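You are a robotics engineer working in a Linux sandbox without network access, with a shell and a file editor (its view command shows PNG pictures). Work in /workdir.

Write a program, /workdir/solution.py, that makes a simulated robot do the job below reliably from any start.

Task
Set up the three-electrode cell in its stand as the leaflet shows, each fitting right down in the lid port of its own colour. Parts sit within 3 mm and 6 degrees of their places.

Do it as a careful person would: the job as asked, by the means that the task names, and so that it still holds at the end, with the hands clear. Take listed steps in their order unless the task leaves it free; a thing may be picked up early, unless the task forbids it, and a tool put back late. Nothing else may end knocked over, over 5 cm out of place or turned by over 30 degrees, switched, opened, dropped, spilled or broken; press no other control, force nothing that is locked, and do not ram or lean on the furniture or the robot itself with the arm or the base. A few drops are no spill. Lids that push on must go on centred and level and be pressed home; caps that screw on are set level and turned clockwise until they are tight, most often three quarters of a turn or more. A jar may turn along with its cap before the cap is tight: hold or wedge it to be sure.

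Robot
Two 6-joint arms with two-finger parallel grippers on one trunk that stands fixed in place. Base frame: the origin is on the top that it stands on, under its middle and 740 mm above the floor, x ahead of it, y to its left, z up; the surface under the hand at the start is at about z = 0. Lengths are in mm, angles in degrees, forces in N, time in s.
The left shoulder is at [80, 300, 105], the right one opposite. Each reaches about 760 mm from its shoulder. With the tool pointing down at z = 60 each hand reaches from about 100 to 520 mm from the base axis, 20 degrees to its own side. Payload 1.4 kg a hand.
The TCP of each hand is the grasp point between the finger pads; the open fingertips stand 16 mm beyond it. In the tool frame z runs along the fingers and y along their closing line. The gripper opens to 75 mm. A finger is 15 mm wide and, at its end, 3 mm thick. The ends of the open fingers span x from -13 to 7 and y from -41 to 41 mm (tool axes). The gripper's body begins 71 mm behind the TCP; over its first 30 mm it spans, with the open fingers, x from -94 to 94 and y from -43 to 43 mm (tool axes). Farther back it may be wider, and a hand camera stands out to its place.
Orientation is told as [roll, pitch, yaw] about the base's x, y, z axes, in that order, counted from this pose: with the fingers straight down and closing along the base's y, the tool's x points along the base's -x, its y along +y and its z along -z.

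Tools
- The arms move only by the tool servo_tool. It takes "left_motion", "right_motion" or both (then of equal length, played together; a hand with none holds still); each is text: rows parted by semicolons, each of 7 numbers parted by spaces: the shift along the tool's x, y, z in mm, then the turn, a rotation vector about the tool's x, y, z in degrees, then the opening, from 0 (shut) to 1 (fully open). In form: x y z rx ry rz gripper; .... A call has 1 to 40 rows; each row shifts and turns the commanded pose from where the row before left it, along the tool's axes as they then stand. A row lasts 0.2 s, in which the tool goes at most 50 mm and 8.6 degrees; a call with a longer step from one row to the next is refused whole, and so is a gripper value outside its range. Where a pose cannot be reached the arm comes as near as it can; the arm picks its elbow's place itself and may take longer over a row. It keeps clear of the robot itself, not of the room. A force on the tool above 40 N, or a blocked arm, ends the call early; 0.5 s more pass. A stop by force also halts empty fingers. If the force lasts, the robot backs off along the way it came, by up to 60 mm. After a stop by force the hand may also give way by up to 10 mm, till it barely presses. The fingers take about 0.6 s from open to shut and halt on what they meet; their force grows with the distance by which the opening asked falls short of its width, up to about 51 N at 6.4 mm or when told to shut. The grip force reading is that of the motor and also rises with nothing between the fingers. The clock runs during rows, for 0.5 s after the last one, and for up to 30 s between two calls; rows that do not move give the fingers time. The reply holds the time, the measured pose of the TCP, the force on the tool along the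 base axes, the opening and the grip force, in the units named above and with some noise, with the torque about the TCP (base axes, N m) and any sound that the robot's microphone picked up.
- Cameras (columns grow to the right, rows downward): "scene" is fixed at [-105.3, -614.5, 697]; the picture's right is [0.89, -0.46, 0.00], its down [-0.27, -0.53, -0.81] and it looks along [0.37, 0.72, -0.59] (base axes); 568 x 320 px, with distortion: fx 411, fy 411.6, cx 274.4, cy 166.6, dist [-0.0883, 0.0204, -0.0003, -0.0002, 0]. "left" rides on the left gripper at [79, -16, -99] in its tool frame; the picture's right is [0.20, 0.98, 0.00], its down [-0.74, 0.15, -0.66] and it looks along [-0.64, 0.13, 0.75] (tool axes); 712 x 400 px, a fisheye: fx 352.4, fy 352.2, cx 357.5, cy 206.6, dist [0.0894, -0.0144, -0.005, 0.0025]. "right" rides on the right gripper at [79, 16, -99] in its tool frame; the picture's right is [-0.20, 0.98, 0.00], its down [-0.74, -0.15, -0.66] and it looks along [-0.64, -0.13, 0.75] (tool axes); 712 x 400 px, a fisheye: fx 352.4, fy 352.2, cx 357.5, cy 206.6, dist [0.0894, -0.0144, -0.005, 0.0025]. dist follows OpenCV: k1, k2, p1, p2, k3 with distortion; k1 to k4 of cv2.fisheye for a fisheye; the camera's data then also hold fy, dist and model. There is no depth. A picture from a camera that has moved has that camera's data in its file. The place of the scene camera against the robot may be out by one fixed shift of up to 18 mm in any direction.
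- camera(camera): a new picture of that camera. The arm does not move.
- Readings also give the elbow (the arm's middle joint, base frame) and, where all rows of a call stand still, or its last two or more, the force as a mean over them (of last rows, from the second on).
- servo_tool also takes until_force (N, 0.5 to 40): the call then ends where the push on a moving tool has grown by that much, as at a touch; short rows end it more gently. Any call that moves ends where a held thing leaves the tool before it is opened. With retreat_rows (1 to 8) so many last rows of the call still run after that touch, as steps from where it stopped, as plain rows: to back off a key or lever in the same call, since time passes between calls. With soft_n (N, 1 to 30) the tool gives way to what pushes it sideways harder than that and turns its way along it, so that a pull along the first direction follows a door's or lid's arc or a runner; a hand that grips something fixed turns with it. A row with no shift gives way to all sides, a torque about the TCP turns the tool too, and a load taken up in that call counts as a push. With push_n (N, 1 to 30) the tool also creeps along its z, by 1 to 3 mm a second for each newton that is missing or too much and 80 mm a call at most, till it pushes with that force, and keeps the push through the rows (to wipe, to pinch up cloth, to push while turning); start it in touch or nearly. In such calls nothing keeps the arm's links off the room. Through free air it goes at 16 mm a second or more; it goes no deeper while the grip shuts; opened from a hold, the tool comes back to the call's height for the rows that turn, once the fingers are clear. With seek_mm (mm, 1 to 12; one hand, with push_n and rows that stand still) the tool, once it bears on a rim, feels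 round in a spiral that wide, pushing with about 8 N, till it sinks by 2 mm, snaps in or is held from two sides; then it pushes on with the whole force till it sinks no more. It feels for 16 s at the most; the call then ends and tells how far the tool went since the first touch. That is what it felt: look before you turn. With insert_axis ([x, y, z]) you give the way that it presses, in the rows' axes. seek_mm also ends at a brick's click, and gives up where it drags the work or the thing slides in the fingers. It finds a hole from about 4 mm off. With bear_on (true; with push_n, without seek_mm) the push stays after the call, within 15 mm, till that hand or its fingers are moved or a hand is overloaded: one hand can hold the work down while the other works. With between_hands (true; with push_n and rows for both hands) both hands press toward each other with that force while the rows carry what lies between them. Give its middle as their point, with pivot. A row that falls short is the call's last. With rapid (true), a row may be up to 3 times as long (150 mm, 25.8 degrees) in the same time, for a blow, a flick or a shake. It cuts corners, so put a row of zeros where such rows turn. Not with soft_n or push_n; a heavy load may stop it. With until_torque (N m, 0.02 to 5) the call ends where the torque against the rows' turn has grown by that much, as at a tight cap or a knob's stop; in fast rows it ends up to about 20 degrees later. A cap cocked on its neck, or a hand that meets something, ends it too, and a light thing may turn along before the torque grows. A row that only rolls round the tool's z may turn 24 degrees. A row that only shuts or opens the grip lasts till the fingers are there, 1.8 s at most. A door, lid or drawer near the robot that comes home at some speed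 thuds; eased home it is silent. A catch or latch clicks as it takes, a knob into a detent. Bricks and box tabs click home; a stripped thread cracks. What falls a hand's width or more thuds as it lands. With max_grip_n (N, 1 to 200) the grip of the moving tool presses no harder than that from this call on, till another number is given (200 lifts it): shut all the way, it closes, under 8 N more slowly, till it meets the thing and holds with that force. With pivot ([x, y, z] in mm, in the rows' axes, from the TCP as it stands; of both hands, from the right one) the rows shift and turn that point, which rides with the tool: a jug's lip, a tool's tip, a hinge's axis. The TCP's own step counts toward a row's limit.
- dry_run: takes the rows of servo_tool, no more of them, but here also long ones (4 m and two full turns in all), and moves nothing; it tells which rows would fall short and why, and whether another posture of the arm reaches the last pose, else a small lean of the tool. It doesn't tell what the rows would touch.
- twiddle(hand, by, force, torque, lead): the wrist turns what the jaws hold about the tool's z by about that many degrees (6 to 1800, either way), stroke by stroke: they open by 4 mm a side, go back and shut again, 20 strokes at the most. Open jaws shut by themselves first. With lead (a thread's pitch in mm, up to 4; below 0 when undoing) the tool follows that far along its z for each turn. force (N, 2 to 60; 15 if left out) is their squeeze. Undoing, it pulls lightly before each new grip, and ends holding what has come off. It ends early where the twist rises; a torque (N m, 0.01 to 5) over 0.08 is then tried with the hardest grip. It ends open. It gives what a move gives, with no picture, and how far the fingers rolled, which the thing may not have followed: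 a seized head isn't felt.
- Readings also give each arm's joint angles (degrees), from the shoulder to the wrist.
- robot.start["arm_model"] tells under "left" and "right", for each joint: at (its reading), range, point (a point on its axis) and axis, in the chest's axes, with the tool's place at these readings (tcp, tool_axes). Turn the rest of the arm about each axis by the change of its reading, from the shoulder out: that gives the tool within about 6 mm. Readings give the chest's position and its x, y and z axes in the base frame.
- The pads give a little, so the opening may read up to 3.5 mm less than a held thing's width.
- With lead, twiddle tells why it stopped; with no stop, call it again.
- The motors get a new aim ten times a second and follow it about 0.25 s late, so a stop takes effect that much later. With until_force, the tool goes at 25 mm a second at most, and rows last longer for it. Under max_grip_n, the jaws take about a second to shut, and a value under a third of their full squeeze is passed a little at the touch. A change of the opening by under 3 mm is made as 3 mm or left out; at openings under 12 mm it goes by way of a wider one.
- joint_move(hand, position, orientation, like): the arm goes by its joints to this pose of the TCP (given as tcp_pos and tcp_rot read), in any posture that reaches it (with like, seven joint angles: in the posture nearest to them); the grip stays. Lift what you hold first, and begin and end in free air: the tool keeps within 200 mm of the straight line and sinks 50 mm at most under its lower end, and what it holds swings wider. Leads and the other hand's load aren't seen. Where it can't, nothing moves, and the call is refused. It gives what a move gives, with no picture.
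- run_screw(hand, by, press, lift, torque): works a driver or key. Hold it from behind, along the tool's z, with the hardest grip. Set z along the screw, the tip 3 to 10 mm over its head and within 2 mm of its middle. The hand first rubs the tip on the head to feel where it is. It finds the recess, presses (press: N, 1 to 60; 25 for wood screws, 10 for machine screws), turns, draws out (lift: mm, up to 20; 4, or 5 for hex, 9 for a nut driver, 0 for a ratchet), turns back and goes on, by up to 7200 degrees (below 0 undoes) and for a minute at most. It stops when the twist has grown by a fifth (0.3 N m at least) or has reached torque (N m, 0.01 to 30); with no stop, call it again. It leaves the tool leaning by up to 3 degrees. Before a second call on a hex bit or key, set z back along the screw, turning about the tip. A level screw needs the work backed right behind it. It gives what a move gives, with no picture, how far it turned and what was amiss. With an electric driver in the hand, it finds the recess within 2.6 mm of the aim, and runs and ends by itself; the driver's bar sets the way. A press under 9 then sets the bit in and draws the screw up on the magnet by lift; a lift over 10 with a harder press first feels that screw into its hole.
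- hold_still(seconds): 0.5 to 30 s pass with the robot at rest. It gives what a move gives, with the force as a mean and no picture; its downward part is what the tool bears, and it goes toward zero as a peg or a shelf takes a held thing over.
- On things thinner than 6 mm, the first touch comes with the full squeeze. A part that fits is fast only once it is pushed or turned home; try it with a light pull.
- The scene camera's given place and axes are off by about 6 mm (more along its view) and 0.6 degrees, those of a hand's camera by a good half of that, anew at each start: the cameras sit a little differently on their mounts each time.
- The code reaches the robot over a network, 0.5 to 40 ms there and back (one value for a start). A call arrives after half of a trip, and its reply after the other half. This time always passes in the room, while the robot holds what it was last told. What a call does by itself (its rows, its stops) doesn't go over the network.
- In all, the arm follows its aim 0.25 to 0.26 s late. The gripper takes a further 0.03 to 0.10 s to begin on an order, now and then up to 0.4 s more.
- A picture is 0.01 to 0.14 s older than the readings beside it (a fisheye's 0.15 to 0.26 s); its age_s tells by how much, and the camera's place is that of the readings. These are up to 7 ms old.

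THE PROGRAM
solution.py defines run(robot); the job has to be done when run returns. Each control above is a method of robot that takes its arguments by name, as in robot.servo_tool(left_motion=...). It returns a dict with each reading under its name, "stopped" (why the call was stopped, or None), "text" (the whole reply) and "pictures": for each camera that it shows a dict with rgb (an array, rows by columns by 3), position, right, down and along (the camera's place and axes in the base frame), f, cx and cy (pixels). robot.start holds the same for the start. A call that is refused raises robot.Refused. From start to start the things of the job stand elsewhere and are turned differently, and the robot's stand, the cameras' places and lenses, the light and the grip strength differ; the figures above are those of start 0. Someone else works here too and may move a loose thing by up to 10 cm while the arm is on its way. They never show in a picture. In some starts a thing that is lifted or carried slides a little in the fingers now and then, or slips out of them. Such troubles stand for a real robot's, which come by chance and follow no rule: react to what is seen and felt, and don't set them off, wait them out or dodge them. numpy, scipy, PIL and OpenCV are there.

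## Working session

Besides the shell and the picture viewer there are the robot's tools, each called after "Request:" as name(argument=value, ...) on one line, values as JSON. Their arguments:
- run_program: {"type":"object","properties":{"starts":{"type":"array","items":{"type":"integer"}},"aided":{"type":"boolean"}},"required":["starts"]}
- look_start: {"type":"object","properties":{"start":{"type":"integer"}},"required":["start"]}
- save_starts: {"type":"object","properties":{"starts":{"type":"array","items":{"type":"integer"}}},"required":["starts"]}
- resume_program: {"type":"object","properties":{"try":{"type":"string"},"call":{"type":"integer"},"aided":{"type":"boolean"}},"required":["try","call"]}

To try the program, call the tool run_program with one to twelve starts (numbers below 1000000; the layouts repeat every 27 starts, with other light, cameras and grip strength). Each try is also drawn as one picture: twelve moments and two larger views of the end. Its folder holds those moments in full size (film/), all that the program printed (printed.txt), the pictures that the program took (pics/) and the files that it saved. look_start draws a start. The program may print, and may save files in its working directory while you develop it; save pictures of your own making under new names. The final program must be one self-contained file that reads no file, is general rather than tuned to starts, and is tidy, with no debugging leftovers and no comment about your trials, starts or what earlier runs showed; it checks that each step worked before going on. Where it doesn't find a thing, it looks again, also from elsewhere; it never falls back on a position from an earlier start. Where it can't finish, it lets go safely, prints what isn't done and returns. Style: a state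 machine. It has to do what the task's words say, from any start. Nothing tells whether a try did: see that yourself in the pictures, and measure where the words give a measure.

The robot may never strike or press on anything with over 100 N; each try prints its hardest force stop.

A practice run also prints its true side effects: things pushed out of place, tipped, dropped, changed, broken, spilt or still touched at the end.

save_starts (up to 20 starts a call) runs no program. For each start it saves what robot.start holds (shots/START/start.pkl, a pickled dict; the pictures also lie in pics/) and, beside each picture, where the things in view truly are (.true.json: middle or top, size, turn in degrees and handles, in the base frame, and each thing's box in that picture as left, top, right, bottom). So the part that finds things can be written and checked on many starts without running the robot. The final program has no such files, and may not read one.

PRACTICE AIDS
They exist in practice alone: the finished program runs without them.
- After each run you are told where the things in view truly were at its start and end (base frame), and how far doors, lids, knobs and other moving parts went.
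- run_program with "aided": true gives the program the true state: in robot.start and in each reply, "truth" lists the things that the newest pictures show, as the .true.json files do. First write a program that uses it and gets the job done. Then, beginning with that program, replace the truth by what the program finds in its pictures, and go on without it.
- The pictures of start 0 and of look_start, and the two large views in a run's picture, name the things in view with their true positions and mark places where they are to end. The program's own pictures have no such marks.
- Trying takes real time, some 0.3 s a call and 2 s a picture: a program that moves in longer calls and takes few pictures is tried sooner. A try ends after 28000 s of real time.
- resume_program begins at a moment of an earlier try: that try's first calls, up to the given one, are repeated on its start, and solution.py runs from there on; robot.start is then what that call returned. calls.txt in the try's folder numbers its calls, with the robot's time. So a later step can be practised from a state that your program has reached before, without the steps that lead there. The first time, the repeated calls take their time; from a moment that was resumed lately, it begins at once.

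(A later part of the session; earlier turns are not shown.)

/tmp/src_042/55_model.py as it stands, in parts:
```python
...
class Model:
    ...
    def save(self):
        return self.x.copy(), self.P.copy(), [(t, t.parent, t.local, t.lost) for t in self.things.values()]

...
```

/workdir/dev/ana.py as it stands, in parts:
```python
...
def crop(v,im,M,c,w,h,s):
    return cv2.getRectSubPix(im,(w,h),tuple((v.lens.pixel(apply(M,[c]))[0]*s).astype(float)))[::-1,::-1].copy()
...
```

```bash
cd /workdir; python3 - <<'E'
from PIL import Image, ImageDraw
import glob
names=['026_left','030_right','034_right','037_right','041_right','044_right','048_right','052_left','053_right','055_right','058_right','064_left']
W,H=534,300
im=Image.new('RGB',(W*3,H*4))
for i,n in enumerate(names):
    p=Image.open('runs/042_start5025/pics/%s.png'%n).convert('RGB').resize((W,H))
    ImageDraw.Draw(p).text((4,4),n,fill='yellow')
    im.paste(p,(i%3*W,i//3*H))
im.save('/tmp/m5025.png')
E
cat src/60_eyes.py
```

```text
# ---------------------------------------------------------------- looking

def doubt(*sigma):
    """The covariance of a small pose with these deviations in mm and degrees."""
    return np.diag(np.square(sigma * UNITS))


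def resting(M, spread):
    """The covariance, in its own axes, of a thing that rests at M and has the covariance spread along the table."""
    R = np.kron(np.eye(2), M[:3, :3])
    return R.T @ (spread + doubt(0, 0, 0.5, 1.5, 1.5, 0) * (M[2, 3] > 1)) @ R


def settling(thing, W):
    """The covariance of a thing that was spotted on the table at W. A fallen lid may lean on something."""
    return resting(W, ON_TABLE) + doubt(0, 0, 4, 12, 12, 0) * (thing.fell and thing.name == "lid")


ON_TABLE = doubt(100, 100, 0.1, 0.03, 0.03, 10)
IN_HOLE = doubt(0.3, 0.3, 0.15, 0.5, 0.5, 0.01)
NUDGED = doubt(4, 4, 0, 0, 0, 4)
SPOTTED = doubt(5, 5, 0, 0, 0, 2.5)
BLUR = doubt(0.25, 0.25, 0.25, 0.1, 0.1, 0.1)
# Places on a long side of the stand, in three rows: 93 where the label would be, then bare ones on either hand.
LETTERING = np.array([(x, 55, z) for x in np.r_[-30:31:2, -58:-43:2, 44:59:2] for z in (7, 8.5, 10)])
BY_HOLES = np.vstack([circle(6, 0, 6, at) for at in PORTS.values()])
# How the cell may come to rest when it falls onto the stand: leaning in the ring, or upright on it or beside it.
LEANS = [shift([x, 0, 57]) @ turn(1, lean * RAD) @ shift([0, 0, -35]) for x, lean in ((12.3, 58.5), (13.3, 53.5))]
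PERCHES = [(turn(2, yaw * RAD) @ M, spread_about(inv(M), np.array([1.1, 1.1, 0.8, 1.5, 1.5, 6])))
           for yaw in range(0, 360, 15) for M in LEANS]
PERCHES += [(shift(at), doubt(5, 5, 0.3, 0.5, 0.5, 0)) for at in np.vstack(
    [circle(13, 35, 6), circle(27, 35, 12), mirrored([(67, 16, 15), (62, 34, 15), (50, 49, 15)])])]
BENCH = np.array([[0, -680], [680, 680]])
# The score at which a thing counts as spotted, and the support at which its fit holds.
FOUND = dict(stand=0.6, lid=0.8, cell=0.55, rack=0.5, **dict.fromkeys(PORTS, 0.6))
SUPPORT = dict(stand=0.55, lid=0.6, cell=0.45, black=0.58, yellow=0.55, red=0.6, blue=0.6, green=0.62)


class Eyes:
    """Takes pictures and keeps the model up to date with what they show."""

    def __init__(self, robot, model):
        self.robot, self.model, self.things = robot, model, model.things
        self.label, self.leaflet_score, self.album, self.view = 0.0, 0.0, [], None
        self.spots = np.mgrid[60:620:40, -640:641:40, 20:21].reshape(3, -1).T.astype(float)
        self.unseen = {name: np.ones(len(self.spots)) for name in FOUND}
        for arm in model.arms:
            self.seat_camera(View(robot.start["pictures"][arm.side], arm, fingers=True))
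            self.find_leaflet(View(robot.start["pictures"][arm.side], arm))

    def seat_camera(self, view):
        """Finds where the camera sits on the hand from the fingers that it sees."""
        def fingers(x):
            return inv(view.arm.lens_seat(x[..., view.arm.slot]))

        fit = Fit(view, fingers_shape(view.arm.width), *self.model.expect(fingers))
        if fit.support > 0.6:
            self.model.update(fingers, fit.M, fit.information, fit.pull)

    def oriented(self, arm):
        """Whether the arm's camera knows which way is up."""
        spread = self.model.expect(lambda x: inv(self.model.eye(arm, x)))[1]
        return spread[3, 3] + spread[4, 4] < (1.3 * RAD) ** 2

    def look(self, arm):
        """Takes a picture. Returns, for the things that should show in it, whether they did."""
        self.model.age()
        view = self.view = View(self.robot.camera(camera=arm.side)["pictures"][arm.side], arm)
        seen = {}
        for name in ("stand", "lid", "rack", "cell", *PORTS):
            thing = self.things[name]
            if name not in ("stand", "lid") and not self.oriented(arm):
                break
            if name not in seen and not thing.lost:
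                seen.update(self.track(view, thing))
            if thing.parent is None and (thing.lost or thing.fell or seen.get(name) is False):
                seen.update(self.find(view, thing))
        if self.oriented(arm):
            for name, weights in self.unseen.items():
                weights[self.covers(view.lens, self.model.eye(arm), self.things[name].fell)] *= 0.2
        if len(self.album) < 10:
            self.find_leaflet(view)
        return seen

    def covers(self, lens, eyes, fallen):
        """Which places of the table a camera at eyes shows well enough. A fallen thing takes a close, steep look."""
        steep = unit(eyes[..., None, :3, 3] - self.spots)[..., 2] > 0.75
        return lens.shows(eyes, self.spots, 50, 400) & steep if fallen else lens.shows(eyes, self.spots, 35, 540)

    def find_leaflet(self, view):
        """Places the leaflet by this picture and all before it together, for each one shows only a part of it."""
        leaflet, views = self.things["leaflet"], []
        spots, yaws, _ = leaflet.shape.stances[0]
        self.album.append((view.arm, view.arm.q, view.lens, {look: view.likeness[look] for look, _ in spots}))
        blocks = self.model.blocks([thing for thing in self.things.values() if thing is not leaflet])
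        for arm, q, lens, maps in self.album:
            if self.oriented(arm):
                eye, hidden = arm.hand(q) @ arm.lens_seat(), np.uint8(lens.hidden)
                for x, y, yaw, a, b, r, top in blocks:
                    X = apply(inv(eye) @ upright(x, y, 0, yaw), mirrored([(a + r, b + r, 0), (a + r, b + r, top)]))
                    if X[:, 2].min() > 0:
                        cv2.fillConvexPoly(hidden, cv2.convexHull(np.int32(lens.pixel(X))), 1)
                views.append((lens, eye, maps, hidden > 0))
        found = views and candidates(views, spots, yaws, (250, -680), (580, 680), 8, 0.5)
        if found and found[0][0] > 0.7:
            self.leaflet_score = found[0][0]
            self.model.put(leaflet, None, found[0][1], NUDGED)

    def unhidden(self, eyes, points, but):
        """Which points no thing hides from their eyes."""
        free = np.ones(len(points), bool)
        for other in self.things.values():
            if other is not but and other.placed():
                M = inv(self.model.pose(other))
                free &= ~other.shape.hides(apply(M, points), apply(M, eyes), 0.3)
        return free

    def free_sight(self, arm, eye, points, but):
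        """Which points are hidden from an arm's camera at eye neither by a thing nor by an arm."""
        free = self.unhidden(eye[None], points, but)
        for each in self.model.arms:
            free &= ~each.hides(each.q, points, eye[None], each is not arm)
        return free

    def fit(self, view, thing, M, spread):
        """Fits a thing from the guess M, and notes whether enough of it shows and whether the fit holds."""
        eye = self.model.eye(view.arm)
        fit = Fit(view, (LYING_SHAPES if lying(eye @ M) else SHAPES)[thing.name], M, spread + BLUR,
                  lambda X: self.free_sight(view.arm, eye[:3, 3], apply(eye, X), thing))
        fit.shows = fit.count >= 18 and (thing.name in PORTS or fit.share > 0.25)
        fit.holds = fit.shows and fit.support > SUPPORT[thing.name] and fit.surprise < 30
        if thing.name == "stand":
            fit.holds &= fit.backing(DARK, otherwise=1) > 0.25  # Its ring fits at any turn; only its plate tells.
        return fit

    def sighting(self, view, thing):
        """A thing's pose in the camera's frame, as a function of the state."""
        return lambda x: inv(self.model.eye(view.arm, x)) @ self.model.pose(thing, x)

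    def take_in(self, view, thing, fit):
        """Updates the model by a fit."""
        self.model.update(self.sighting(view, thing), fit.M, fit.information, fit.pull)
        if thing.name == "stand" and all(self.things[name].placed() for name in FOUND):
            self.read_label(view, fit.M)
        return {thing.name: True}

    def track(self, view, thing):
        """Looks for a thing where it should be, and if it is not there, as far off as it may have slid."""
        if not thing.placed():
            return {}
        if thing.name == "rack":
            seen = {}
            for name in sorted(self.model.children(thing), key=SUPPORT.get, reverse=True):
                seen.update(self.track(view, self.things[name]))
            return {**seen, "rack": sum(seen.values()) >= len(seen) / 2} if seen else {}
        M, spread = self.model.expect(self.sighting(view, thing))
        if norm(M[:3, 3]) > (800 if thing.name == "stand" else 480):
            return {}
        fit = self.fit(view, thing, M, spread)
        if fit.shows and not fit.holds:
            slack = self.model.slack(thing)
            loose, slid = self.fit(view, thing, M, spread + slack), 0
            for slide in (15, 30) if thing.name == "cell" and isinstance(thing.parent, Arm) else ():
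                lower = self.fit(view, thing, M @ shift(-slide * UP), spread + slack)
                if lower.holds and lower.support > max(0.55, loose.support + 0.1):
                    loose, slid = lower, slide
            if loose.holds and (slid or fit.surprise > 20 or loose.support > fit.support + 0.18):
                thing.local = thing.local @ shift(-slid * UP)
                self.model.loosen(thing, slack)
                fit = loose
            fit.holds = loose.holds
        if fit.holds:
            return self.take_in(view, thing, fit)
        return {thing.name: False} if fit.count >= 30 and (thing.name in PORTS or fit.share > 0.5) else {}

    def spot(self, view, thing):
        """Poses at which a thing may rest on the table: all over it, or around the place that it has left."""
        was = None if thing.local is None else self.model.pose(thing)
        region = BENCH if thing.lost else was[:2, 3] + [[-140], [140]]
        heads = [(LOOKS[n], [(SLOTS[n], 0, RACK_TOP + k * HEAD_TOP[n]) for k in (0.3, 0.6, 0.85)])
                 for n in self.model.children(thing) if thing.name == "rack"]
        picture = view.lens, self.model.eye(view.arm), view.likeness, view.lens.hidden
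        for spots, yaws, poses in thing.shape.stances[:None if thing.fell else 1]:
            for score, W in candidates([picture], spots + heads, yaws, *region, 3):
                for pose in W @ np.array(poses) if score > FOUND[thing.name] and not self.crowded(thing, W) else ():
                    # The stand looks much the same both ways round, so it keeps the way that it had.
                    about = thing.name == "stand" and was is not None and pose[:2, 0] @ was[:2, 0] < 0
                    yield pose @ turn(2, np.pi * about)

    def find(self, view, thing):
        """Looks for a thing on the table and takes the pose that fits best."""
        if thing.name == "rack":
            return self.find_rack(view, thing)
        fits = [(self.fit_afresh(view, thing, W), W) for W in self.spot(view, thing)]
        fits = [(fit, W) for fit, W in fits if fit.holds]
        fits.sort(key=lambda pair: -pair[0].support - pair[0].backing(LINE, ROD))
        if thing.fell: note("      found", [(round(f.support, 2), round(f.backing(LINE, ROD), 2), f.count, W[:3, 3].round(), W[:3, 2].round(1)) for f, W in fits]) #DEV
        if not fits:
            return self.find_perched(view, thing) if thing.lost and thing.fell else {}
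        fit, W = fits[0]
        if thing.lost or not self.agrees(view, thing, fit):
            self.model.put(thing, None, W, settling(thing, W))
        return self.take_in(view, thing, fit)

    def find_rack(self, view, rack):
        """The rack is known by two or more of the fittings in it."""
        for W in list(self.spot(view, rack)):
            saved, M = self.model.save(), inv(self.model.eye(view.arm)) @ W
            self.model.put(rack, None, W, ON_TABLE)
            self.model.update(self.sighting(view, rack), M, np.linalg.pinv(SPOTTED))
            seen = self.track(view, rack)
            if seen.get("rack") and sum(seen.values()) > min(2, len(self.model.children(rack))):
                return seen
            self.model.restore(saved)
        return {}

    def find_perched(self, view, thing):
        """Looks whether the cell has fallen onto the stand."""
        stand, fits = self.things["stand"], []
        for local, play in PERCHES if thing.name == "cell" and stand.placed() else ():
            M, spread = self.model.expect(lambda x: self.sighting(view, stand)(x) @ local)
            fit = self.fit(view, thing, M, spread + play)
            if fit.share > 0.5 and fit.support > 0.6 and fit.backing(LINE) > 0.65 and fit.surprise < 13:
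                fits.append((fit.support + fit.backing(LINE), fit, local, play))
        note("      perched", [(round(f.support, 2), round(f.backing(LINE), 2), L[:3, 3].round()) for _, f, L, _ in fits]) #DEV
        if not fits:
            return {}
        _, fit, local, play = max(fits, key=lambda found: found[0])
        self.model.put(thing, stand, local, play)
        return self.take_in(view, thing, fit)

    def fit_afresh(self, view, thing, W):
        """Fits a thing that was spotted at W: its bearing is known then, its distance and lean hardly."""
        M, spread = self.model.expect(lambda x: inv(self.model.eye(view.arm, x)) @ W)
        sight = unit(inv(M)[:3, 3])
        bearing = np.zeros((6, 6))
        bearing[:3, :3] = (np.eye(3) - np.outer(sight, sight)) / 4 ** 2
        spread = np.linalg.inv(np.linalg.inv(spread + settling(thing, W)) + bearing)
        fit = self.fit(view, thing, M, spread)
        fit = self.fit(view, thing, fit.M, spread / 4) if fit.support > 0.25 and fit.surprise < 30 else fit
        if thing.name in PORTS:
            fit.holds &= fit.share > 0.5 and fit.count > 30 and fit.support > 0.8
        elif lying(W):
            # Only its graduation tells which end of a lying cell is open. An overturned lid has plain holes.
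            fit.holds &= fit.share > 0.7 and fit.support > 0.7 and fit.backing(LINE, DARK) > 0.83
            fit.holds &= thing.name != "lid" or view.read(view.likeness[PALE], apply(fit.M, BY_HOLES)).mean() > 190
        else:
            # Only its plate tells how the stand is turned, and only its colours how the lid is.
            telling = dict(stand=[DARK], lid=[RED, BLUE, YELLOW]).get(thing.name, [])
            fit.holds &= fit.share > 0.5 and fit.count > 60 and all(fit.backing(look) > 0.45 for look in telling)
        return fit

    def turn_to_colours(self, lid):
        """Turns a held lid by the quarter at which it fits the latest picture best."""
        M, quarters = self.sighting(self.view, lid)(self.model.x), turn(2, np.arange(4) * np.pi / 2)
        best = max(quarters, key=lambda Q: self.fit(self.view, lid, M @ Q, doubt(4, 4, 4, 3, 3, 4)).support)
        self.model.put(lid, lid.parent, lid.local @ small(self.model.x[lid.slot]) @ best, doubt(2, 2, 2, 3, 3, 3))

    def agrees(self, view, thing, fit):
        """Whether a fit agrees with where the thing is thought to be."""
        M, spread = self.model.expect(self.sighting(view, thing))
        d = unsmall(inv(M) @ fit.M)
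        return d @ np.linalg.solve(np.eye(6) + fit.information @ (spread + BLUR), fit.information @ d) < 25

    def crowded(self, thing, W):
        """Whether another known thing already stands at W."""
        blocks = self.model.blocks([t for t in self.things.values() if t.root() is not thing and t.name != "leaflet"])
        return block_gaps(blocks, W[:3, 3]) < 15

    def long_side(self, arm, lens, eye, W):
        """For an arm's camera at eye and the stand at W: the long side that faces it (the sign of its y), and how
        legible that is: 0 if it is hidden or seen too flat, 1 or more if it is plain."""
        side = np.sign((inv(W) @ eye)[1, 3])
        points = apply(W, LETTERING * [1, side, 1])
        uv = lens.pixel(apply(inv(eye), points))
        tall = side * np.linalg.det([unit(uv[48] - uv[45]), (uv[47] - uv[45]) / 3])
        clear = tall > 0.3 and lens.usable(uv).all()
        clear = clear and self.free_sight(arm, eye[:3, 3], points, self.things["stand"]).all()
        return side, clear * (tall - 0.3) / 0.3

    def read_label(self, view, M):
        """Weighs up whether the stand's label is on the long side towards its -y (above 0) or on the other. Both its
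        halves are a little lighter than the ends of that side; a greater contrast is something in the way."""
        eye = self.model.eye(view.arm)
        side, legible = self.long_side(view.arm, view.lens, eye, eye @ M)
        level = view.read(view.rgb, apply(M, LETTERING * [1, side, 1])).mean(1)
        halves = np.array([level[:45].mean(), level[48:93].mean()]) - level[93:].mean()
        self.label -= side * min(legible, 1) * np.interp(halves, [-14, -8, 5, 17, 60, 75], [0, -1, -1, 1, 1, 0]).mean()
```

View /tmp/m5025.png

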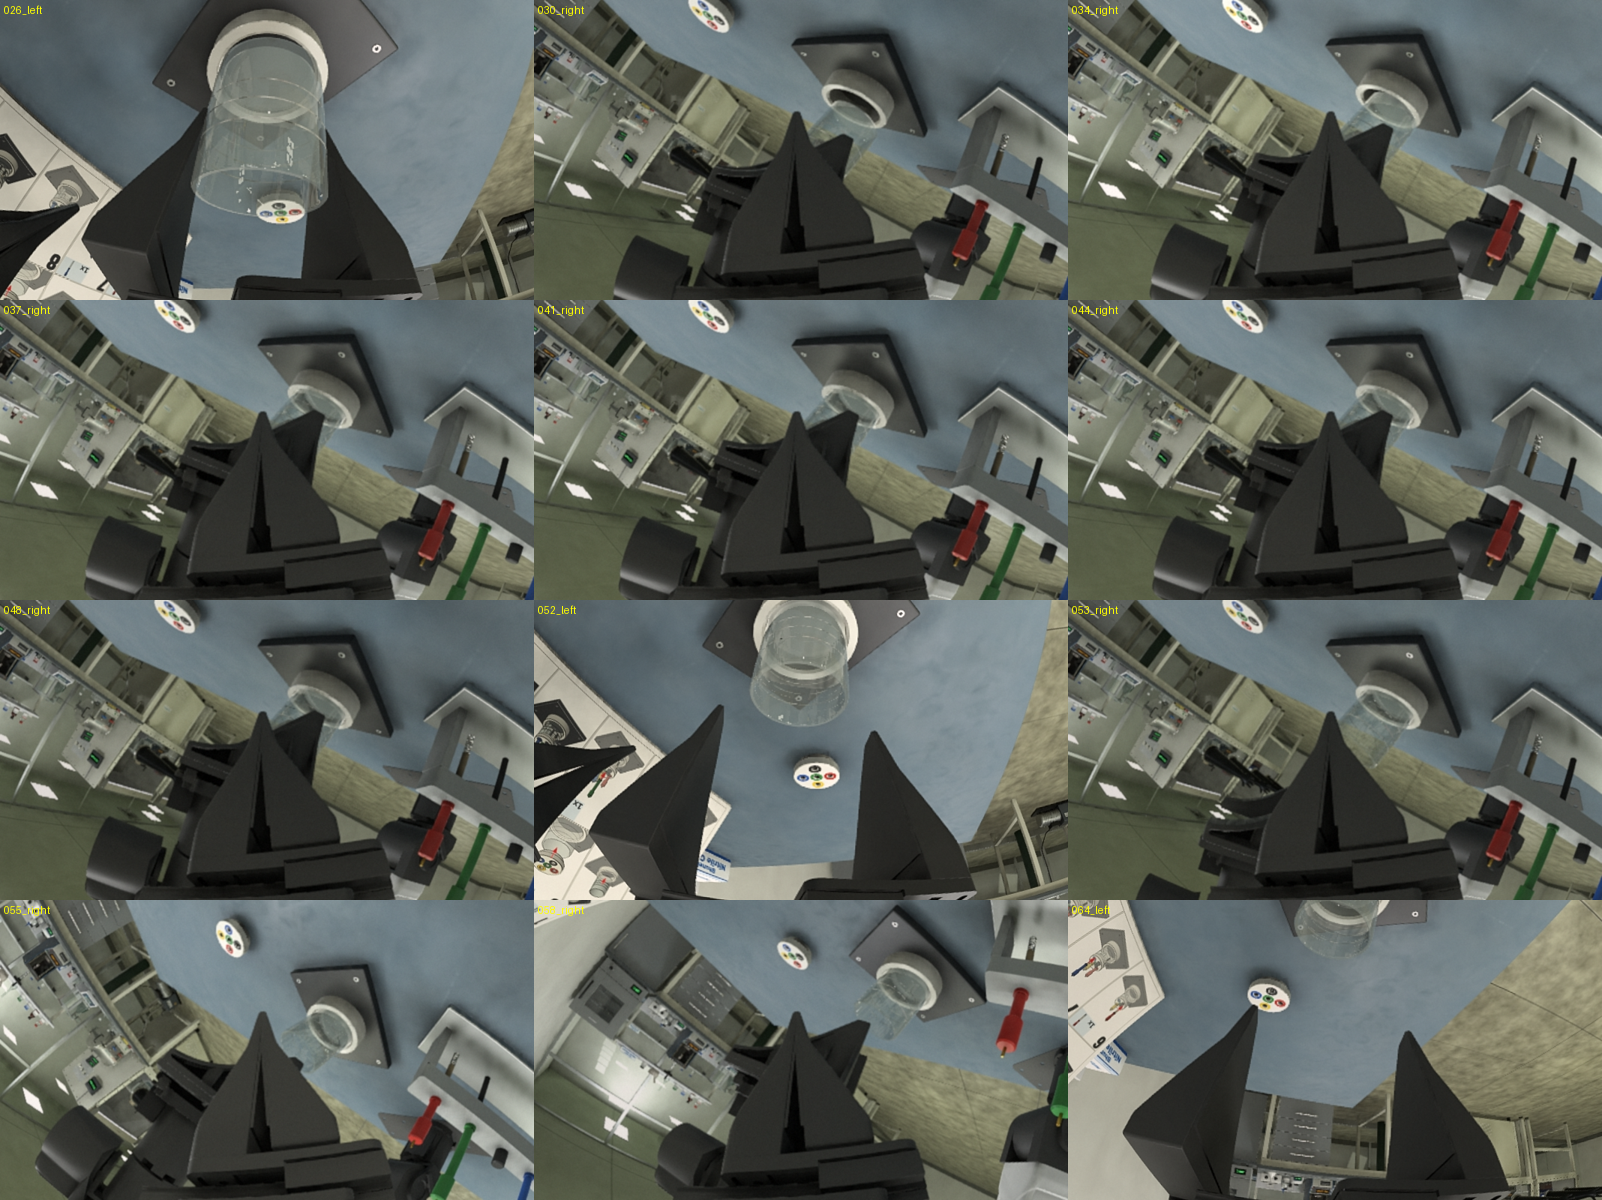

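```bash
cd /workdir; python3 - <<'E'
from PIL import Image, ImageDraw
names=[('026_left',(230,0,480,300)),('034_right',(280,30,530,330)),('037_right',(280,30,530,330)),('048_right',(280,30,530,330)),('052_left',(230,0,480,300)),('053_right',(280,30,530,330)),('055_right',(330,60,580,360)),('058_right',(380,0,630,300))]
W,H=400,480
im=Image.new('RGB',(W*4,H*2))
for i,(n,b) in enumerate(names):
    p=Image.open('runs/042_start5025/pics/%s.png'%n).convert('RGB').crop(b).resize((W,H),Image.LANCZOS)
    ImageDraw.Draw(p).text((4,4),n,fill='yellow')
    im.paste(p,(i%4*W,i//4*H))
im.save('/tmp/m5025b.png')
E
python3 dev/build.py && python3 -m py_compile solution.py && echo built; cat src/45_shapes.py | sed -n 1,200p
```

```text
built


# ---------------------------------------------------------------- what the things look like

# How an edge shows: the mix of red, green and blue that is greater on its inner side. LINE is a thin light line, and
# ROD a shaft of any colour that has like edges on both sides. The rest are looks of areas only: the BARE table, METAL,
# anything PALE whatever its tint, and a DOT on something pale.
LIGHT, DARK, RED, GREEN, BLUE, YELLOW, GLASS, LINE, ROD, BARE, METAL, PALE, DOT = range(13)
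MIX = np.array([[0.33, 0.4, 0.27], [-0.33, -0.4, -0.27], [0.6, -0.5, -0.3], [-0.6, 0.7, -0.5], [-0.7, -0.2, 0.6],
                [0.45, 0.3, -0.75], [0.9, 0.9, -0.8], [0.6, 0.8, 0.5], [0, 0, 0]], np.float32)
ROD_RADIUS, BEVEL = 2.95, 0.2


class Shape:
    """A thing as edge samples to fit, solids that hide them, stances to find it in, and blocks (middle along y,
    half length, half width, rounding, top) to keep clear of."""

    def __init__(self):
        self.samples, self.sides, self.tubes, self.boxes, self.stances, self.blocks = [], [], [], [], [], []

    def stands(self, spots, yaws=range(0, 360, 8), poses=(np.eye(4),)):
        """A way to rest on the table: groups of spots of one look, to be tried at the yaws, and the poses that the
        thing may have among them."""
        self.stances.append((spots, yaws, poses))

    def lies(self, look, length, r, lean, ways=2):
        """Lying on its side, in one of so many ways round; so much of its length has the look."""
        along = np.linspace(-0.4, 0.4, 5) * length
        spots = [(look, [(x, y, r) for x in along for y in (-0.4 * r, 0.4 * r)]),
                 (BARE, [(x, y, r) for x in along for y in (-1.4 * r - 5, 1.4 * r + 5)])]
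        poses = upright(0, 0, r, np.arange(ways) * 2 * np.pi / ways) @ turn(1, lean * RAD) @ shift([0, 0, -length / 2])
        self.stands(spots, range(0, 180, 8), poses)

    def add(self, points, along, out, faces, look, outline):
        """An outline shows where just one of its two faces does, any other edge where both do."""
        n = len(points)
        self.samples.append(np.hstack([np.broadcast_to(v, (n, 3)) for v in (points, along, out, *faces)]
                                      + [np.tile([look, outline], (n, 1))]))

    def ring(self, centre, r, look, n, wall=0, cap=1, outline=False, inward=False):
        """A level circle between a cap that faces up or down and a wall that faces out, in or (0) is not there."""
        a = (np.arange(n) + 0.3) * 2 * np.pi / n
        out = np.c_[np.cos(a), np.sin(a), 0 * a]
        side = wall * out if wall else cap * UP
        self.add(centre + r * out, np.cross(UP, out), side + cap * UP if outline else -out if inward else out,
                 (side, side if look == LINE else cap * UP), look, outline)

    def cylinder(self, r, low, high, look, step, rims=(-1, 1), solid=True):
        n = int(np.clip(2 * np.pi * r / step, 10, 72))
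        for cap in rims:
            self.ring([0, 0, high - BEVEL if cap > 0 else low + BEVEL], r - BEVEL, look, n, 1, cap, True)
        self.sides += [(r, z, look) for z in np.linspace(low + 1.5, high - 1.5, int((high - low) / step + 0.01))]
        if solid:
            self.tubes.append((r, 0, low, high, look))

    def box(self, low, high, look, step):
        low, high = np.array(low, float), np.array(high, float)
        self.boxes.append((low, high))
        for i in range(3):
            e, f, g = np.roll(np.eye(3), -i, 0)
            t = np.linspace(low[i] + 3, high[i] - 3, int((high[i] - low[i]) / step + 0.01))
            for a, b in ((-1, -1), (-1, 1), (1, -1), (1, 1)):
                at = (low + high) / 2 * (1 - e) + (high - low) / 2 * (a * f + b * g)
                if i < 2:
                    self.add(at + t[:, None] * e, e, a * f + b * g, (a * f, b * g), look, True)

    def edges(self, eye):
        """All samples as (point, tangent, outward, look), and which of them show from eye."""
        E = np.vstack(self.samples)
        sight = unit(eye - E[:, :3])
        one, two = (E[:, 9:12] * sight).sum(1), (E[:, 12:15] * sight).sum(1)
        outline = (one * two < 0) & (np.minimum(abs(one), abs(two)) > 0.03)
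        shows = np.where(E[:, 16] > 0, outline, (one > 0.1) & (two > 0.1))
        E = E[:, np.r_[:9, 15]]
        if self.sides:
            r, z, look = np.array(self.sides * 2).T
            grazing = np.arccos(np.minimum(r / (norm(eye[:2]) + 1e-6), 1))
            a = np.arctan2(eye[1], eye[0]) + np.repeat([1, -1], len(self.sides)) * grazing
            out = np.c_[np.cos(a), np.sin(a), 0 * a]
            E = np.vstack([E, np.c_[r[:, None] * out + z[:, None] * UP, 0 * out + UP, out, look]])
            shows = np.r_[shows, norm(eye[:2]) > r + 2]
        shows &= ~self.hides(E[:, :3], eye, -0.6, range(GLASS))
        coloured = (E[:, 9] >= RED) & (E[:, 9] <= YELLOW)
        shows &= ~(coloured & self.hides(E[:, :3], E[:, :3] + 30 * unit(E[:, :3] - eye), -0.6, range(RED, GLASS)))
        return E, shows

    def hides(self, points, eye, grow, looks=range(BARE)):
        """Which points lie behind the solids of these looks, grown by so many mm, when seen from eye."""
        d = eye - points + 1e-9
        hidden = np.zeros(len(points), bool)
        for r, bore, low, high, look in self.tubes:
            if look in looks:
                t = np.sort([(low - grow - points[:, 2]) / d[:, 2], (high + grow - points[:, 2]) / d[:, 2]], 0)
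                t0, t1 = np.maximum(t[0], 0), np.minimum(t[1], 1)
                nearest = np.clip(-(points[:, :2] * d[:, :2]).sum(1) / (d[:, :2] ** 2).sum(1), t0, t1)
                off = [norm(points[:, :2] + k[:, None] * d[:, :2]) for k in (nearest, t0, t1)]
                hidden |= (t1 > t0) & (off[0] < r + grow) & (np.maximum(off[1], off[2]) > bore - grow * (bore > 0))
        for low, high in self.boxes if LIGHT in looks else []:
            t = np.sort([(low - grow - points) / d, (high + grow - points) / d], 0)
            hidden |= np.minimum(t[1].min(1), 1) > np.maximum(t[0].max(1), 0)
        return hidden


def circle(r, z, n, at=(0, 0)):
    a = (np.arange(n) + 0.5) * 2 * np.pi / n
    return np.c_[at[0] + r * np.cos(a), at[1] + r * np.sin(a), z + 0 * a]


def mirrored(points):
    """Points together with their mirror images in x and in y."""
    return np.unique([(x * i, y * j, z) for x, y, z in points for i in (-1, 1) for j in (-1, 1)], axis=0)


# The fittings in the leaflet's order: their ports on the lid, their slots along the rack, their looks, and their
# lengths above and below the collar.
PORTS = dict(black=(0, -17.5), yellow=(0, 17.5), red=(-17.5, 0), blue=(17.5, 0), green=(0, 0))
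SLOTS = dict(black=0, yellow=80, red=-80, blue=40, green=-40)
LOOKS = dict(black=DARK, yellow=YELLOW, red=RED, blue=BLUE, green=GREEN)
HEAD_TOP = dict(black=15, yellow=30, red=44, blue=58, green=72)
SHAFT = dict(black=17, yellow=62, red=62, blue=62, green=62)
RACK_TOP, LID_TOP = 78, 20


def stand_shape():
    s = Shape()
    s.ring([0, 0, 35], 36.83, LIGHT, 64, 1, 1, True)
    s.ring([0, 0, 33.4], 29, LIGHT, 64, -1, 1, True)
    s.ring([0, 0, 15.5], 36.83, LIGHT, 64, 1)
    s.ring([0, 0, 15.5], 29, LIGHT, 64, -1, inward=True)
    for screw in mirrored([(58, 43, 15.75)]):
        s.ring(screw, 2.86, LIGHT, 8)
    s.box([-69.8, -54.8, 4.05], [69.8, 54.8, 14.33], DARK, 6)
    s.tubes += [(36.83, 29, 15.5, 33.4, LIGHT), (36.83, 30.6, 15.5, 35, LIGHT)]
    s.stands([(LIGHT, circle(33, 35, 14)), (DARK, mirrored([(64, 49, 15), (64, 20, 15), (45, 49, 15), (20, 50, 15)])),
              (BARE, mirrored([(80, 45, 5), (80, 15, 5), (60, 65, 5), (25, 65, 5)]))],
             poses=turn(2, np.arange(0, 180, 36) * RAD))
    s.blocks = [(0, 70, 55, 0, 16), (0, 0, 0, 37, 35)]
    return s


def lid_shape():
    s = Shape()
    s.cylinder(29.5, 9.4, LID_TOP, LIGHT, 3)
    s.tubes.append((25.5, 0, 0, 9.4, LIGHT))
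    for name, at in PORTS.items():
        s.ring([*at, LID_TOP], 7.93, LOOKS[name], 20)
        s.ring([*at, LID_TOP], 4.46, LOOKS[name], 12, inward=True)
        s.ring([*at, 0], 3.2, DARK, 10, cap=-1)
    s.stands([(PALE, np.vstack([circle(22, LID_TOP, 4), circle(26, LID_TOP, 8)])),
              (DOT, np.vstack([circle(4, LID_TOP, 3, at) for at in PORTS.values()])), (BARE, circle(42, 10, 8))],
             range(0, 90, 8), turn(2, np.arange(0, 360, 90) * RAD))
    s.stands([(PALE, circle(17, LID_TOP, 4)), (DOT, [(*at, LID_TOP) for at in PORTS.values()]),
              (BARE, circle(42, 5, 8))], range(0, 90, 8), [shift(LID_TOP * UP) @ turn(0, np.pi)])
    s.blocks = [(0, 0, 0, 29.5, LID_TOP)]
    return s


def cell_shape(standing=True):
    """When it lies on its side, only its outline and its graduation show well."""
    s = Shape()
    s.cylinder(28.5, 0, 70, GLASS, 3, (-1,) if standing else (-1, 1), False)
    s.tubes.append((27.5, 26, 1, 68, GLASS))
    if standing:
        s.ring([0, 0, 69.3], 28.3, GLASS, 56)
        s.ring([0, 0, 69.3], 25.9, GLASS, 56, inward=True)
        s.ring([0, 0, 3.7], 25.25, GLASS, 48)
    for z in (29.2, 39.2, 49.2):
        s.ring([0, 0, z], 28.6, LINE, 56, 1)
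    s.stands([(GLASS, circle(20, 4, 10)), (GLASS, circle(22, 40, 8)), (GLASS, circle(26, 69, 10)),
              (BARE, circle(35, 0, 16))], [0])
    s.lies(GLASS, 70, 28.5, 90, 12)
    s.blocks = [(0, 0, 0, 28.5, 70)]
    return s


def rack_shape():
    s = Shape()
    s.boxes = np.array([[(-115, -35, 0), (115, 35, 8)], [(-105, -15, 62), (105, 15, RACK_TOP)],
                        [(-105, -15, 0), (-95, 15, 62)], [(95, -15, 0), (105, 15, 62)]], float)
    s.stands([(METAL, mirrored([(98, 8, RACK_TOP), (60, 8, RACK_TOP), (20, 8, RACK_TOP)])),
              (BARE, mirrored([(100, 50, 0), (40, 50, 0), (128, 20, 0)]))], range(0, 360, 3))
    s.blocks = [(0, 115, 35, 0, 8), (0, 105, 15, 0, RACK_TOP)]
    return s


def leaflet_shape():
    """Its origin is the middle of its lower edge; the sheet leans back along y."""
    s = Shape()
    s.stands([(LIGHT, [(x, 6, 10) for x in np.linspace(-160, 160, 9)]),
              (LIGHT, [(x, 0.55 * z, z) for x in (-200, -70, 70, 200) for z in (10, 60, 120, 180)]),
              (DARK, [(x, 0.55 * z, z) for x in (140, 193) for z in (35, 55, 75)]),
              (BARE, [(x, -14, 0) for x in np.linspace(-200, 200, 11)]),
              (BARE, [(x, y, 0) for x in (-226, 226) for y in (-5, 5)])], range(-170, -10, 3))
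    steps = 0, 8, 20, 36, 60, 95, 135, 180, 225, 270
    s.blocks = [(97 + 0.27 * z, 230, 97 - 0.27 * z, 3 + z / 90, top) for z, top in zip(steps, steps[1:])]
    return s


def fitting_shape(name):
    """Its origin is under its collar, where it rests on the rack or the lid."""
```

View /tmp/m5025b.png

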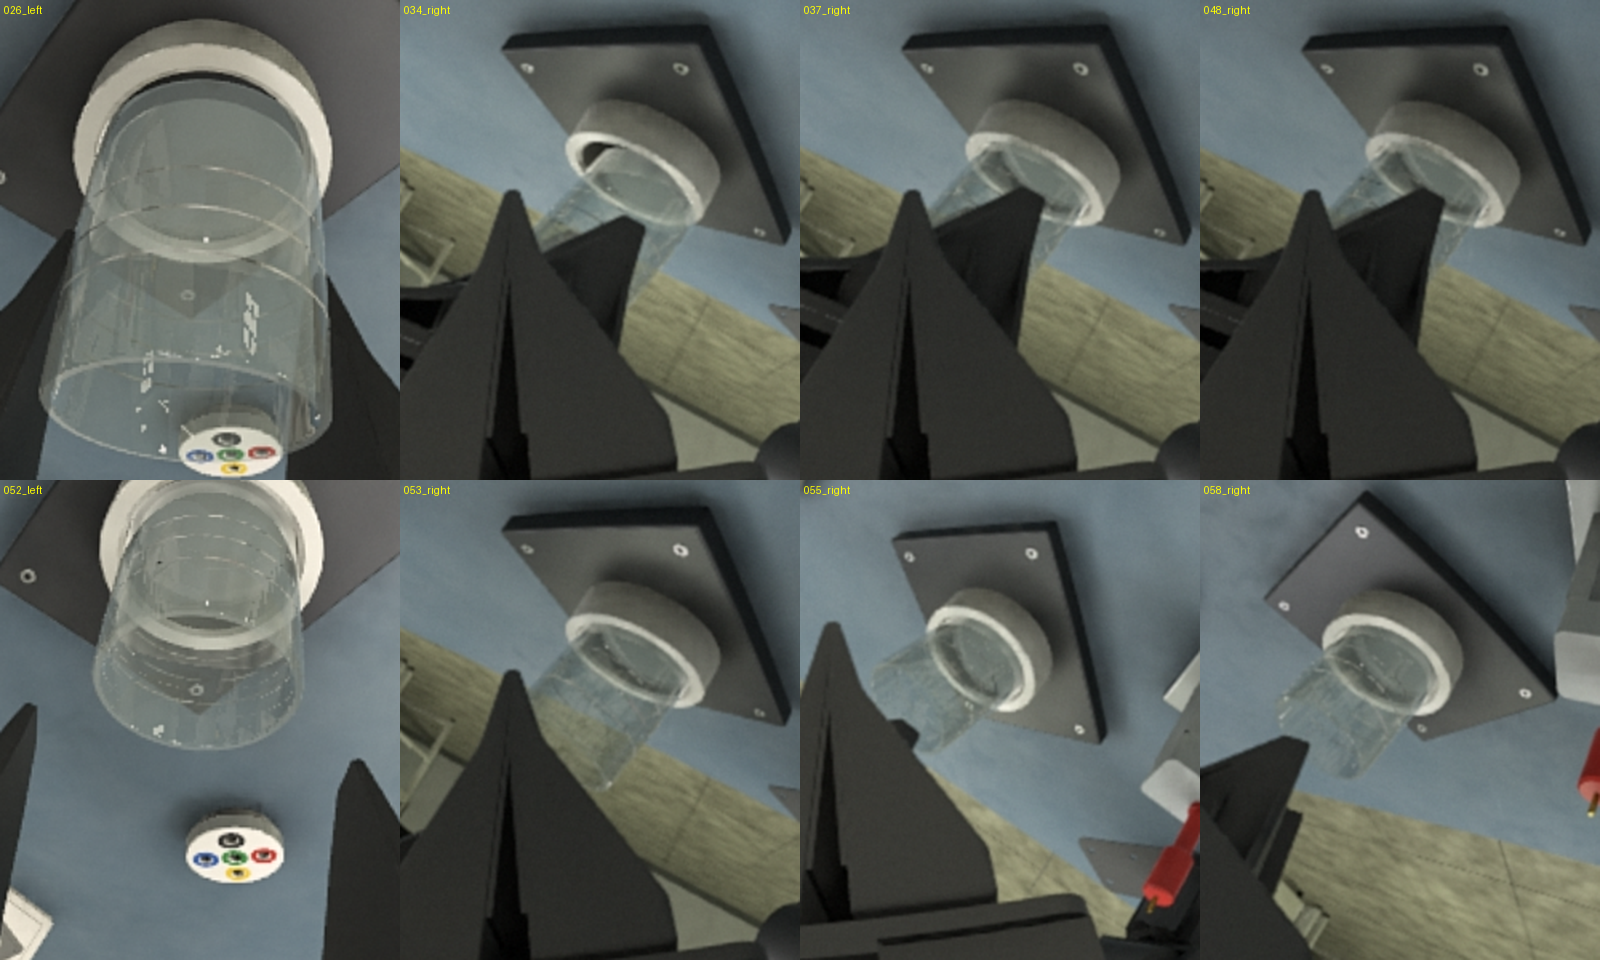

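Request:
run_program(starts=[5025])

```text
start 5025: the program ran to its end; ended at 563 s after 220 calls; force stops 0; side effects: none; picture: runs/043_start5025/film.png
truly, at the start (base frame, mm): cell stand middle [285.0, 345.0, 18.0], turned 163.0 degrees; glass cell middle [410.0, 265.0, 35.0], turned -128.0 degrees; cell lid middle [456.0, 440.0, 10.0], turned -57.0 degrees; counter electrode middle [222.0, 216.0, 73.0], turned -142.0 degrees; reference electrode middle [127.0, 142.0, 80.0], turned -142.0 degrees; working electrode middle [190.0, 191.0, 87.0], turned -142.0 degrees; cap middle [283.0, -368.0, 129.0], turned -125.0 degrees; lab bottle middle [283.0, -368.0, 68.0], turned -125.0 degrees; leaflet middle [563.0, 140.0, 133.0], turned -131.0 degrees; electrode holder middle [159.0, 166.0, 39.0], turned -142.0 degrees; conical flask middle [198.0, -453.0, 73.0], turned -135.0 degrees
truly, at the end (base frame, mm): cell stand middle [285.0, 345.0, 18.0], turned 163.0 degrees; glass cell middle [285.0, 345.0, 50.0], turned -120.0 degrees; cell lid middle [285.0, 345.0, 85.0], turned 162.0 degrees; port stopper middle [291.0, 362.0, 94.0], turned 6.0 degrees; gas tube middle [281.0, 328.0, 83.0], turned -8.0 degrees; counter electrode middle [302.0, 340.0, 90.0], turned -69.0 degrees; reference electrode middle [269.0, 350.0, 97.0], turned -61.0 degrees; working electrode middle [285.0, 345.0, 104.0], turned -149.0 degrees; cap middle [283.0, -368.0, 129.0], turned -125.0 degrees; lab bottle middle [283.0, -368.0, 68.0], turned -125.0 degrees; conical flask middle [198.0, -453.0, 73.0], turned -135.0 degrees; electrode holder middle [159.0, 166.0, 39.0], turned -142.0 degrees; leaflet middle [563.0, 140.0, 133.0], turned -131.0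 degrees
The cell is set up.
todo [] calls 220 pics 80 real 703 cpu 108 MB 683 {'ser': 475, 'cam': 116}
```

```bash
cd /workdir; cat src/55_model.py; cat dev/off.py
```

```text
# ---------------------------------------------------------------- where everything is

class Thing:
    """A part of the job. Its pose is kept relative to its parent: the table (None), another thing or an arm."""

    def __init__(self, name, slot):
        self.name, self.shape, self.slot = name, SHAPES[name], slot
        self.parent, self.local = None, None
        self.lost, self.fell = True, False

    def root(self):
        """The thing at the bottom of the pile that this one belongs to."""
        return self.parent.root() if isinstance(self.parent, Thing) else self

    def placed(self):
        return not self.lost and not self.root().lost


class Model:
    """A Kalman filter over the errors of both arms and the poses of all things."""

    def __init__(self, arms):
        n = len(ERROR_MEAN)
        self.arms = arms
        self.things = {name: Thing(name, slice(2 * n + 6 * k, 2 * n + 6 * k + 6)) for k, name in enumerate(SHAPES)}
        self.x = np.r_[ERROR_MEAN, ERROR_MEAN, np.zeros(6 * len(SHAPES))]
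        self.P = np.diag(np.r_[ERROR_SIGMA, ERROR_SIGMA, np.zeros(6 * len(SHAPES))] ** 2)
        self.last = {arm: arm.q for arm in arms}
        for k, arm in enumerate(arms):
            arm.slot = slice(k * n, k * n + n)
            arm.error = self.x[arm.slot]
            self.update(lambda x: self.pose(arm, x), arm.tcp, np.diag([3.5 ** -2] * 3 + [0] * 3))

    def pose(self, node, x=None):
        """The pose of a thing or of a tool in the base frame, for the state x or a stack of states."""
        x = self.x if x is None else x
        if node is None:
            return np.eye(4)
        if isinstance(node, Arm):
            return node.true_frames(node.q, x[..., node.slot])[-1]
        return self.pose(node.parent, x) @ node.local @ small(x[..., node.slot])

    def eye(self, arm, x=None):
        """The pose of an arm's camera in the base frame."""
        return self.pose(arm, x) @ arm.lens_seat(None if x is None else x[..., arm.slot])

    def linearise(self, predict, M, x):
        """How far predict(x) is from M, as a small pose, and how that changes with x."""
        d = unsmall(inv(M) @ predict(x + np.vstack([0 * x, 1e-5 * np.eye(len(x))])))
        return d[0], (d[1:] - d[0]).T / 1e-5

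    def expect(self, predict):
        """A pose that follows from the state, and its covariance."""
        M = predict(self.x)
        H = self.linearise(predict, M, self.x)[1]
        return M, H @ self.P @ H.T

    def update(self, predict, M, information, pull=np.zeros(6)):
        """Takes in that the pose predict(state) was measured as M."""
        damp = np.linalg.inv(np.eye(6) + information * (0.08 * UNITS) ** 2)
        information, pull, x = damp @ information, damp @ pull, self.x
        for _ in range(3):
            d, H = self.linearise(predict, M, x)
            gain = self.P @ H.T @ np.linalg.inv(np.eye(6) + information @ H @ self.P @ H.T)
            x = self.x + gain @ (pull - information @ (d + H @ (self.x - x)))
        self.x[:] = x
        self.P -= gain @ information @ H @ self.P
        self.P = (self.P + self.P.T) / 2

    def age(self):
        """Lets the unexplained rest of each arm's error fade with the way that the arm has come."""
        for arm in self.arms:
            if self.last[arm] is not arm.q:
                keep = np.exp(-(effort(arm.q - self.last[arm]) / RAD + 2) / 45)
                k = arm.slot.start + np.r_[REST, STRAY]
                self.x[k] *= keep
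                self.P[k] *= keep
                self.P[:, k] *= keep
                self.P[k, k] += (1 - keep ** 2) * ERROR_SIGMA[np.r_[REST, STRAY]] ** 2
                self.last[arm] = arm.q

    def put(self, thing, parent, local, spread):
        """Forgets all about a thing's pose and starts from this one."""
        thing.parent, thing.local, thing.lost = parent, local, False
        self.x[thing.slot] = self.P[thing.slot] = self.P[:, thing.slot] = 0
        self.loosen(thing, spread)

    def loosen(self, thing, spread):
        """Adds to the covariance of a thing's pose."""
        self.P[thing.slot, thing.slot] += spread

    def slack(self, thing):
        """How far a thing may slide unnoticed on the table, in its seat or in the fingers."""
        if isinstance(thing.parent, Arm):
            return spread_about(inv(thing.local), np.array([2, 0.2, 3, 0.4, 5, 0.4])) + doubt(0, 0, 2, 0, 0, 2)
        if thing.parent is None:
            return resting(thing.local, NUDGED)
        return doubt(0.4, 0.4, 0.2, 1, 1, 4 * (thing.name == "lid"))

    def children(self, parent):
        return [name for name, thing in self.things.items() if thing.parent is parent and not thing.lost]

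    def blocks(self, things):
        """Blocks (x, y, yaw, half length, half width, rounding, top) around those things that stand somewhere."""
        blocks = []
        for thing in things:
            if thing.local is not None and thing.root().local is not None and thing.root().parent is None:
                M = self.pose(thing)
                for y, a, b, r, top in thing.shape.blocks:
                    x, y, z = apply(M, [(0, y, top)])[0]
                    blocks.append((x, y, yaw_of(M), a, b, r, max(z, M[2, 3]) + r * norm(M[2, :2])))
        return blocks

    def save(self):
        return self.x.copy(), self.P.copy(), [(t, t.parent, t.local, t.lost) for t in self.things.values()]

    def restore(self, saved):
        self.x[:], self.P[:] = saved[:2]
        for thing, *state in saved[2]:
            thing.parent, thing.local, thing.lost = state
from replay import *
exec(open('/workdir/dev/x_log.py').read())
class Done(BaseException): pass
class Offline:
    class Refused(Exception): pass
    def __init__(s, name, call, stop=10**9):
        s.start,(base,s.log),s.snaps=pickle.load(open((glob.glob('/workdir/runs/%s/log.pkl'%name) or glob.glob('/workdir/runs/%s*/log.pkl'%name))[0],'rb')); s.k=call-base; s.base=base; s.stop=stop
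    def __getattr__(s,name):
        def call(**kw):
            if s.k+s.base>=s.stop or s.k>=len(s.log): raise Done
            n,k,r=s.log[s.k]; s.k+=1
            if n!=name: print('mismatch',s.k+s.base,n,name); raise Done
            return r
        return call
def job_at(name,call,stop=None):
    """job as it was after call `stop` (just before the next call), replayed from the last snapshot at or before `call`"""
    r=Offline(name,0); c,state,data=[s for s in r.snaps if s[0]<=call][-1]
    r.k=c-r.base; r.stop=call if stop is None else stop
    tap=Tap(r); tap.base=c; tap.job,state=thaw(data,tap); globals()['note']=lambda *w: stop and print(r.k+r.base,*w)
    try: tap.job.run(getattr(tap.job,state))
    except Done: pass
    return tap.job,r
def show(name,calls,names=None,s=3,size=(500,400),out='/tmp/m.png',cols=3):
    """fits of the pictures taken at these calls"""
    ims=[];labs=[]
    for c in calls:
        j,r=job_at(name,c-1); r.stop=c; side=r.log[r.k][1]['camera']; arm=[a for a in j.arms if a.side==side][0]
        fits=[]; old=Eyes.fit
        def fit(self,view,thing,M,spread):
            f=old(self,view,thing,M,spread); fits.append((view,thing,f)); return f
        Eyes.fit=fit; seen=j.eyes.look(arm); Eyes.fit=old
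        v=View(r.log[r.k-1][2]['pictures'][side],arm); im=draw(v,np.eye(4),np.zeros((0,10)),s=s)
        print(c,side[0],' | '.join('%s %.2f n%d sh%.2f su%.0f'%(t.name[:3],f.support,f.count,f.share,f.surprise) for _,t,f in fits if f.count>5))
        for n,f in {t.name:f for _,t,f in fits}.items():
            if hasattr(f,'E'): draw(v,f.M,f.E,f.good,s,im)
        t=j.things[names or j.name]; M=inv(j.model.eye(arm))@j.model.pose(t)
        ims.append(crop(v,im,M,[0,0,0 if t.name in PORTS else 15],*size,s)); labs.append(str(c)+side[0])
    mont(ims,out,cols,1,labs); return j
```

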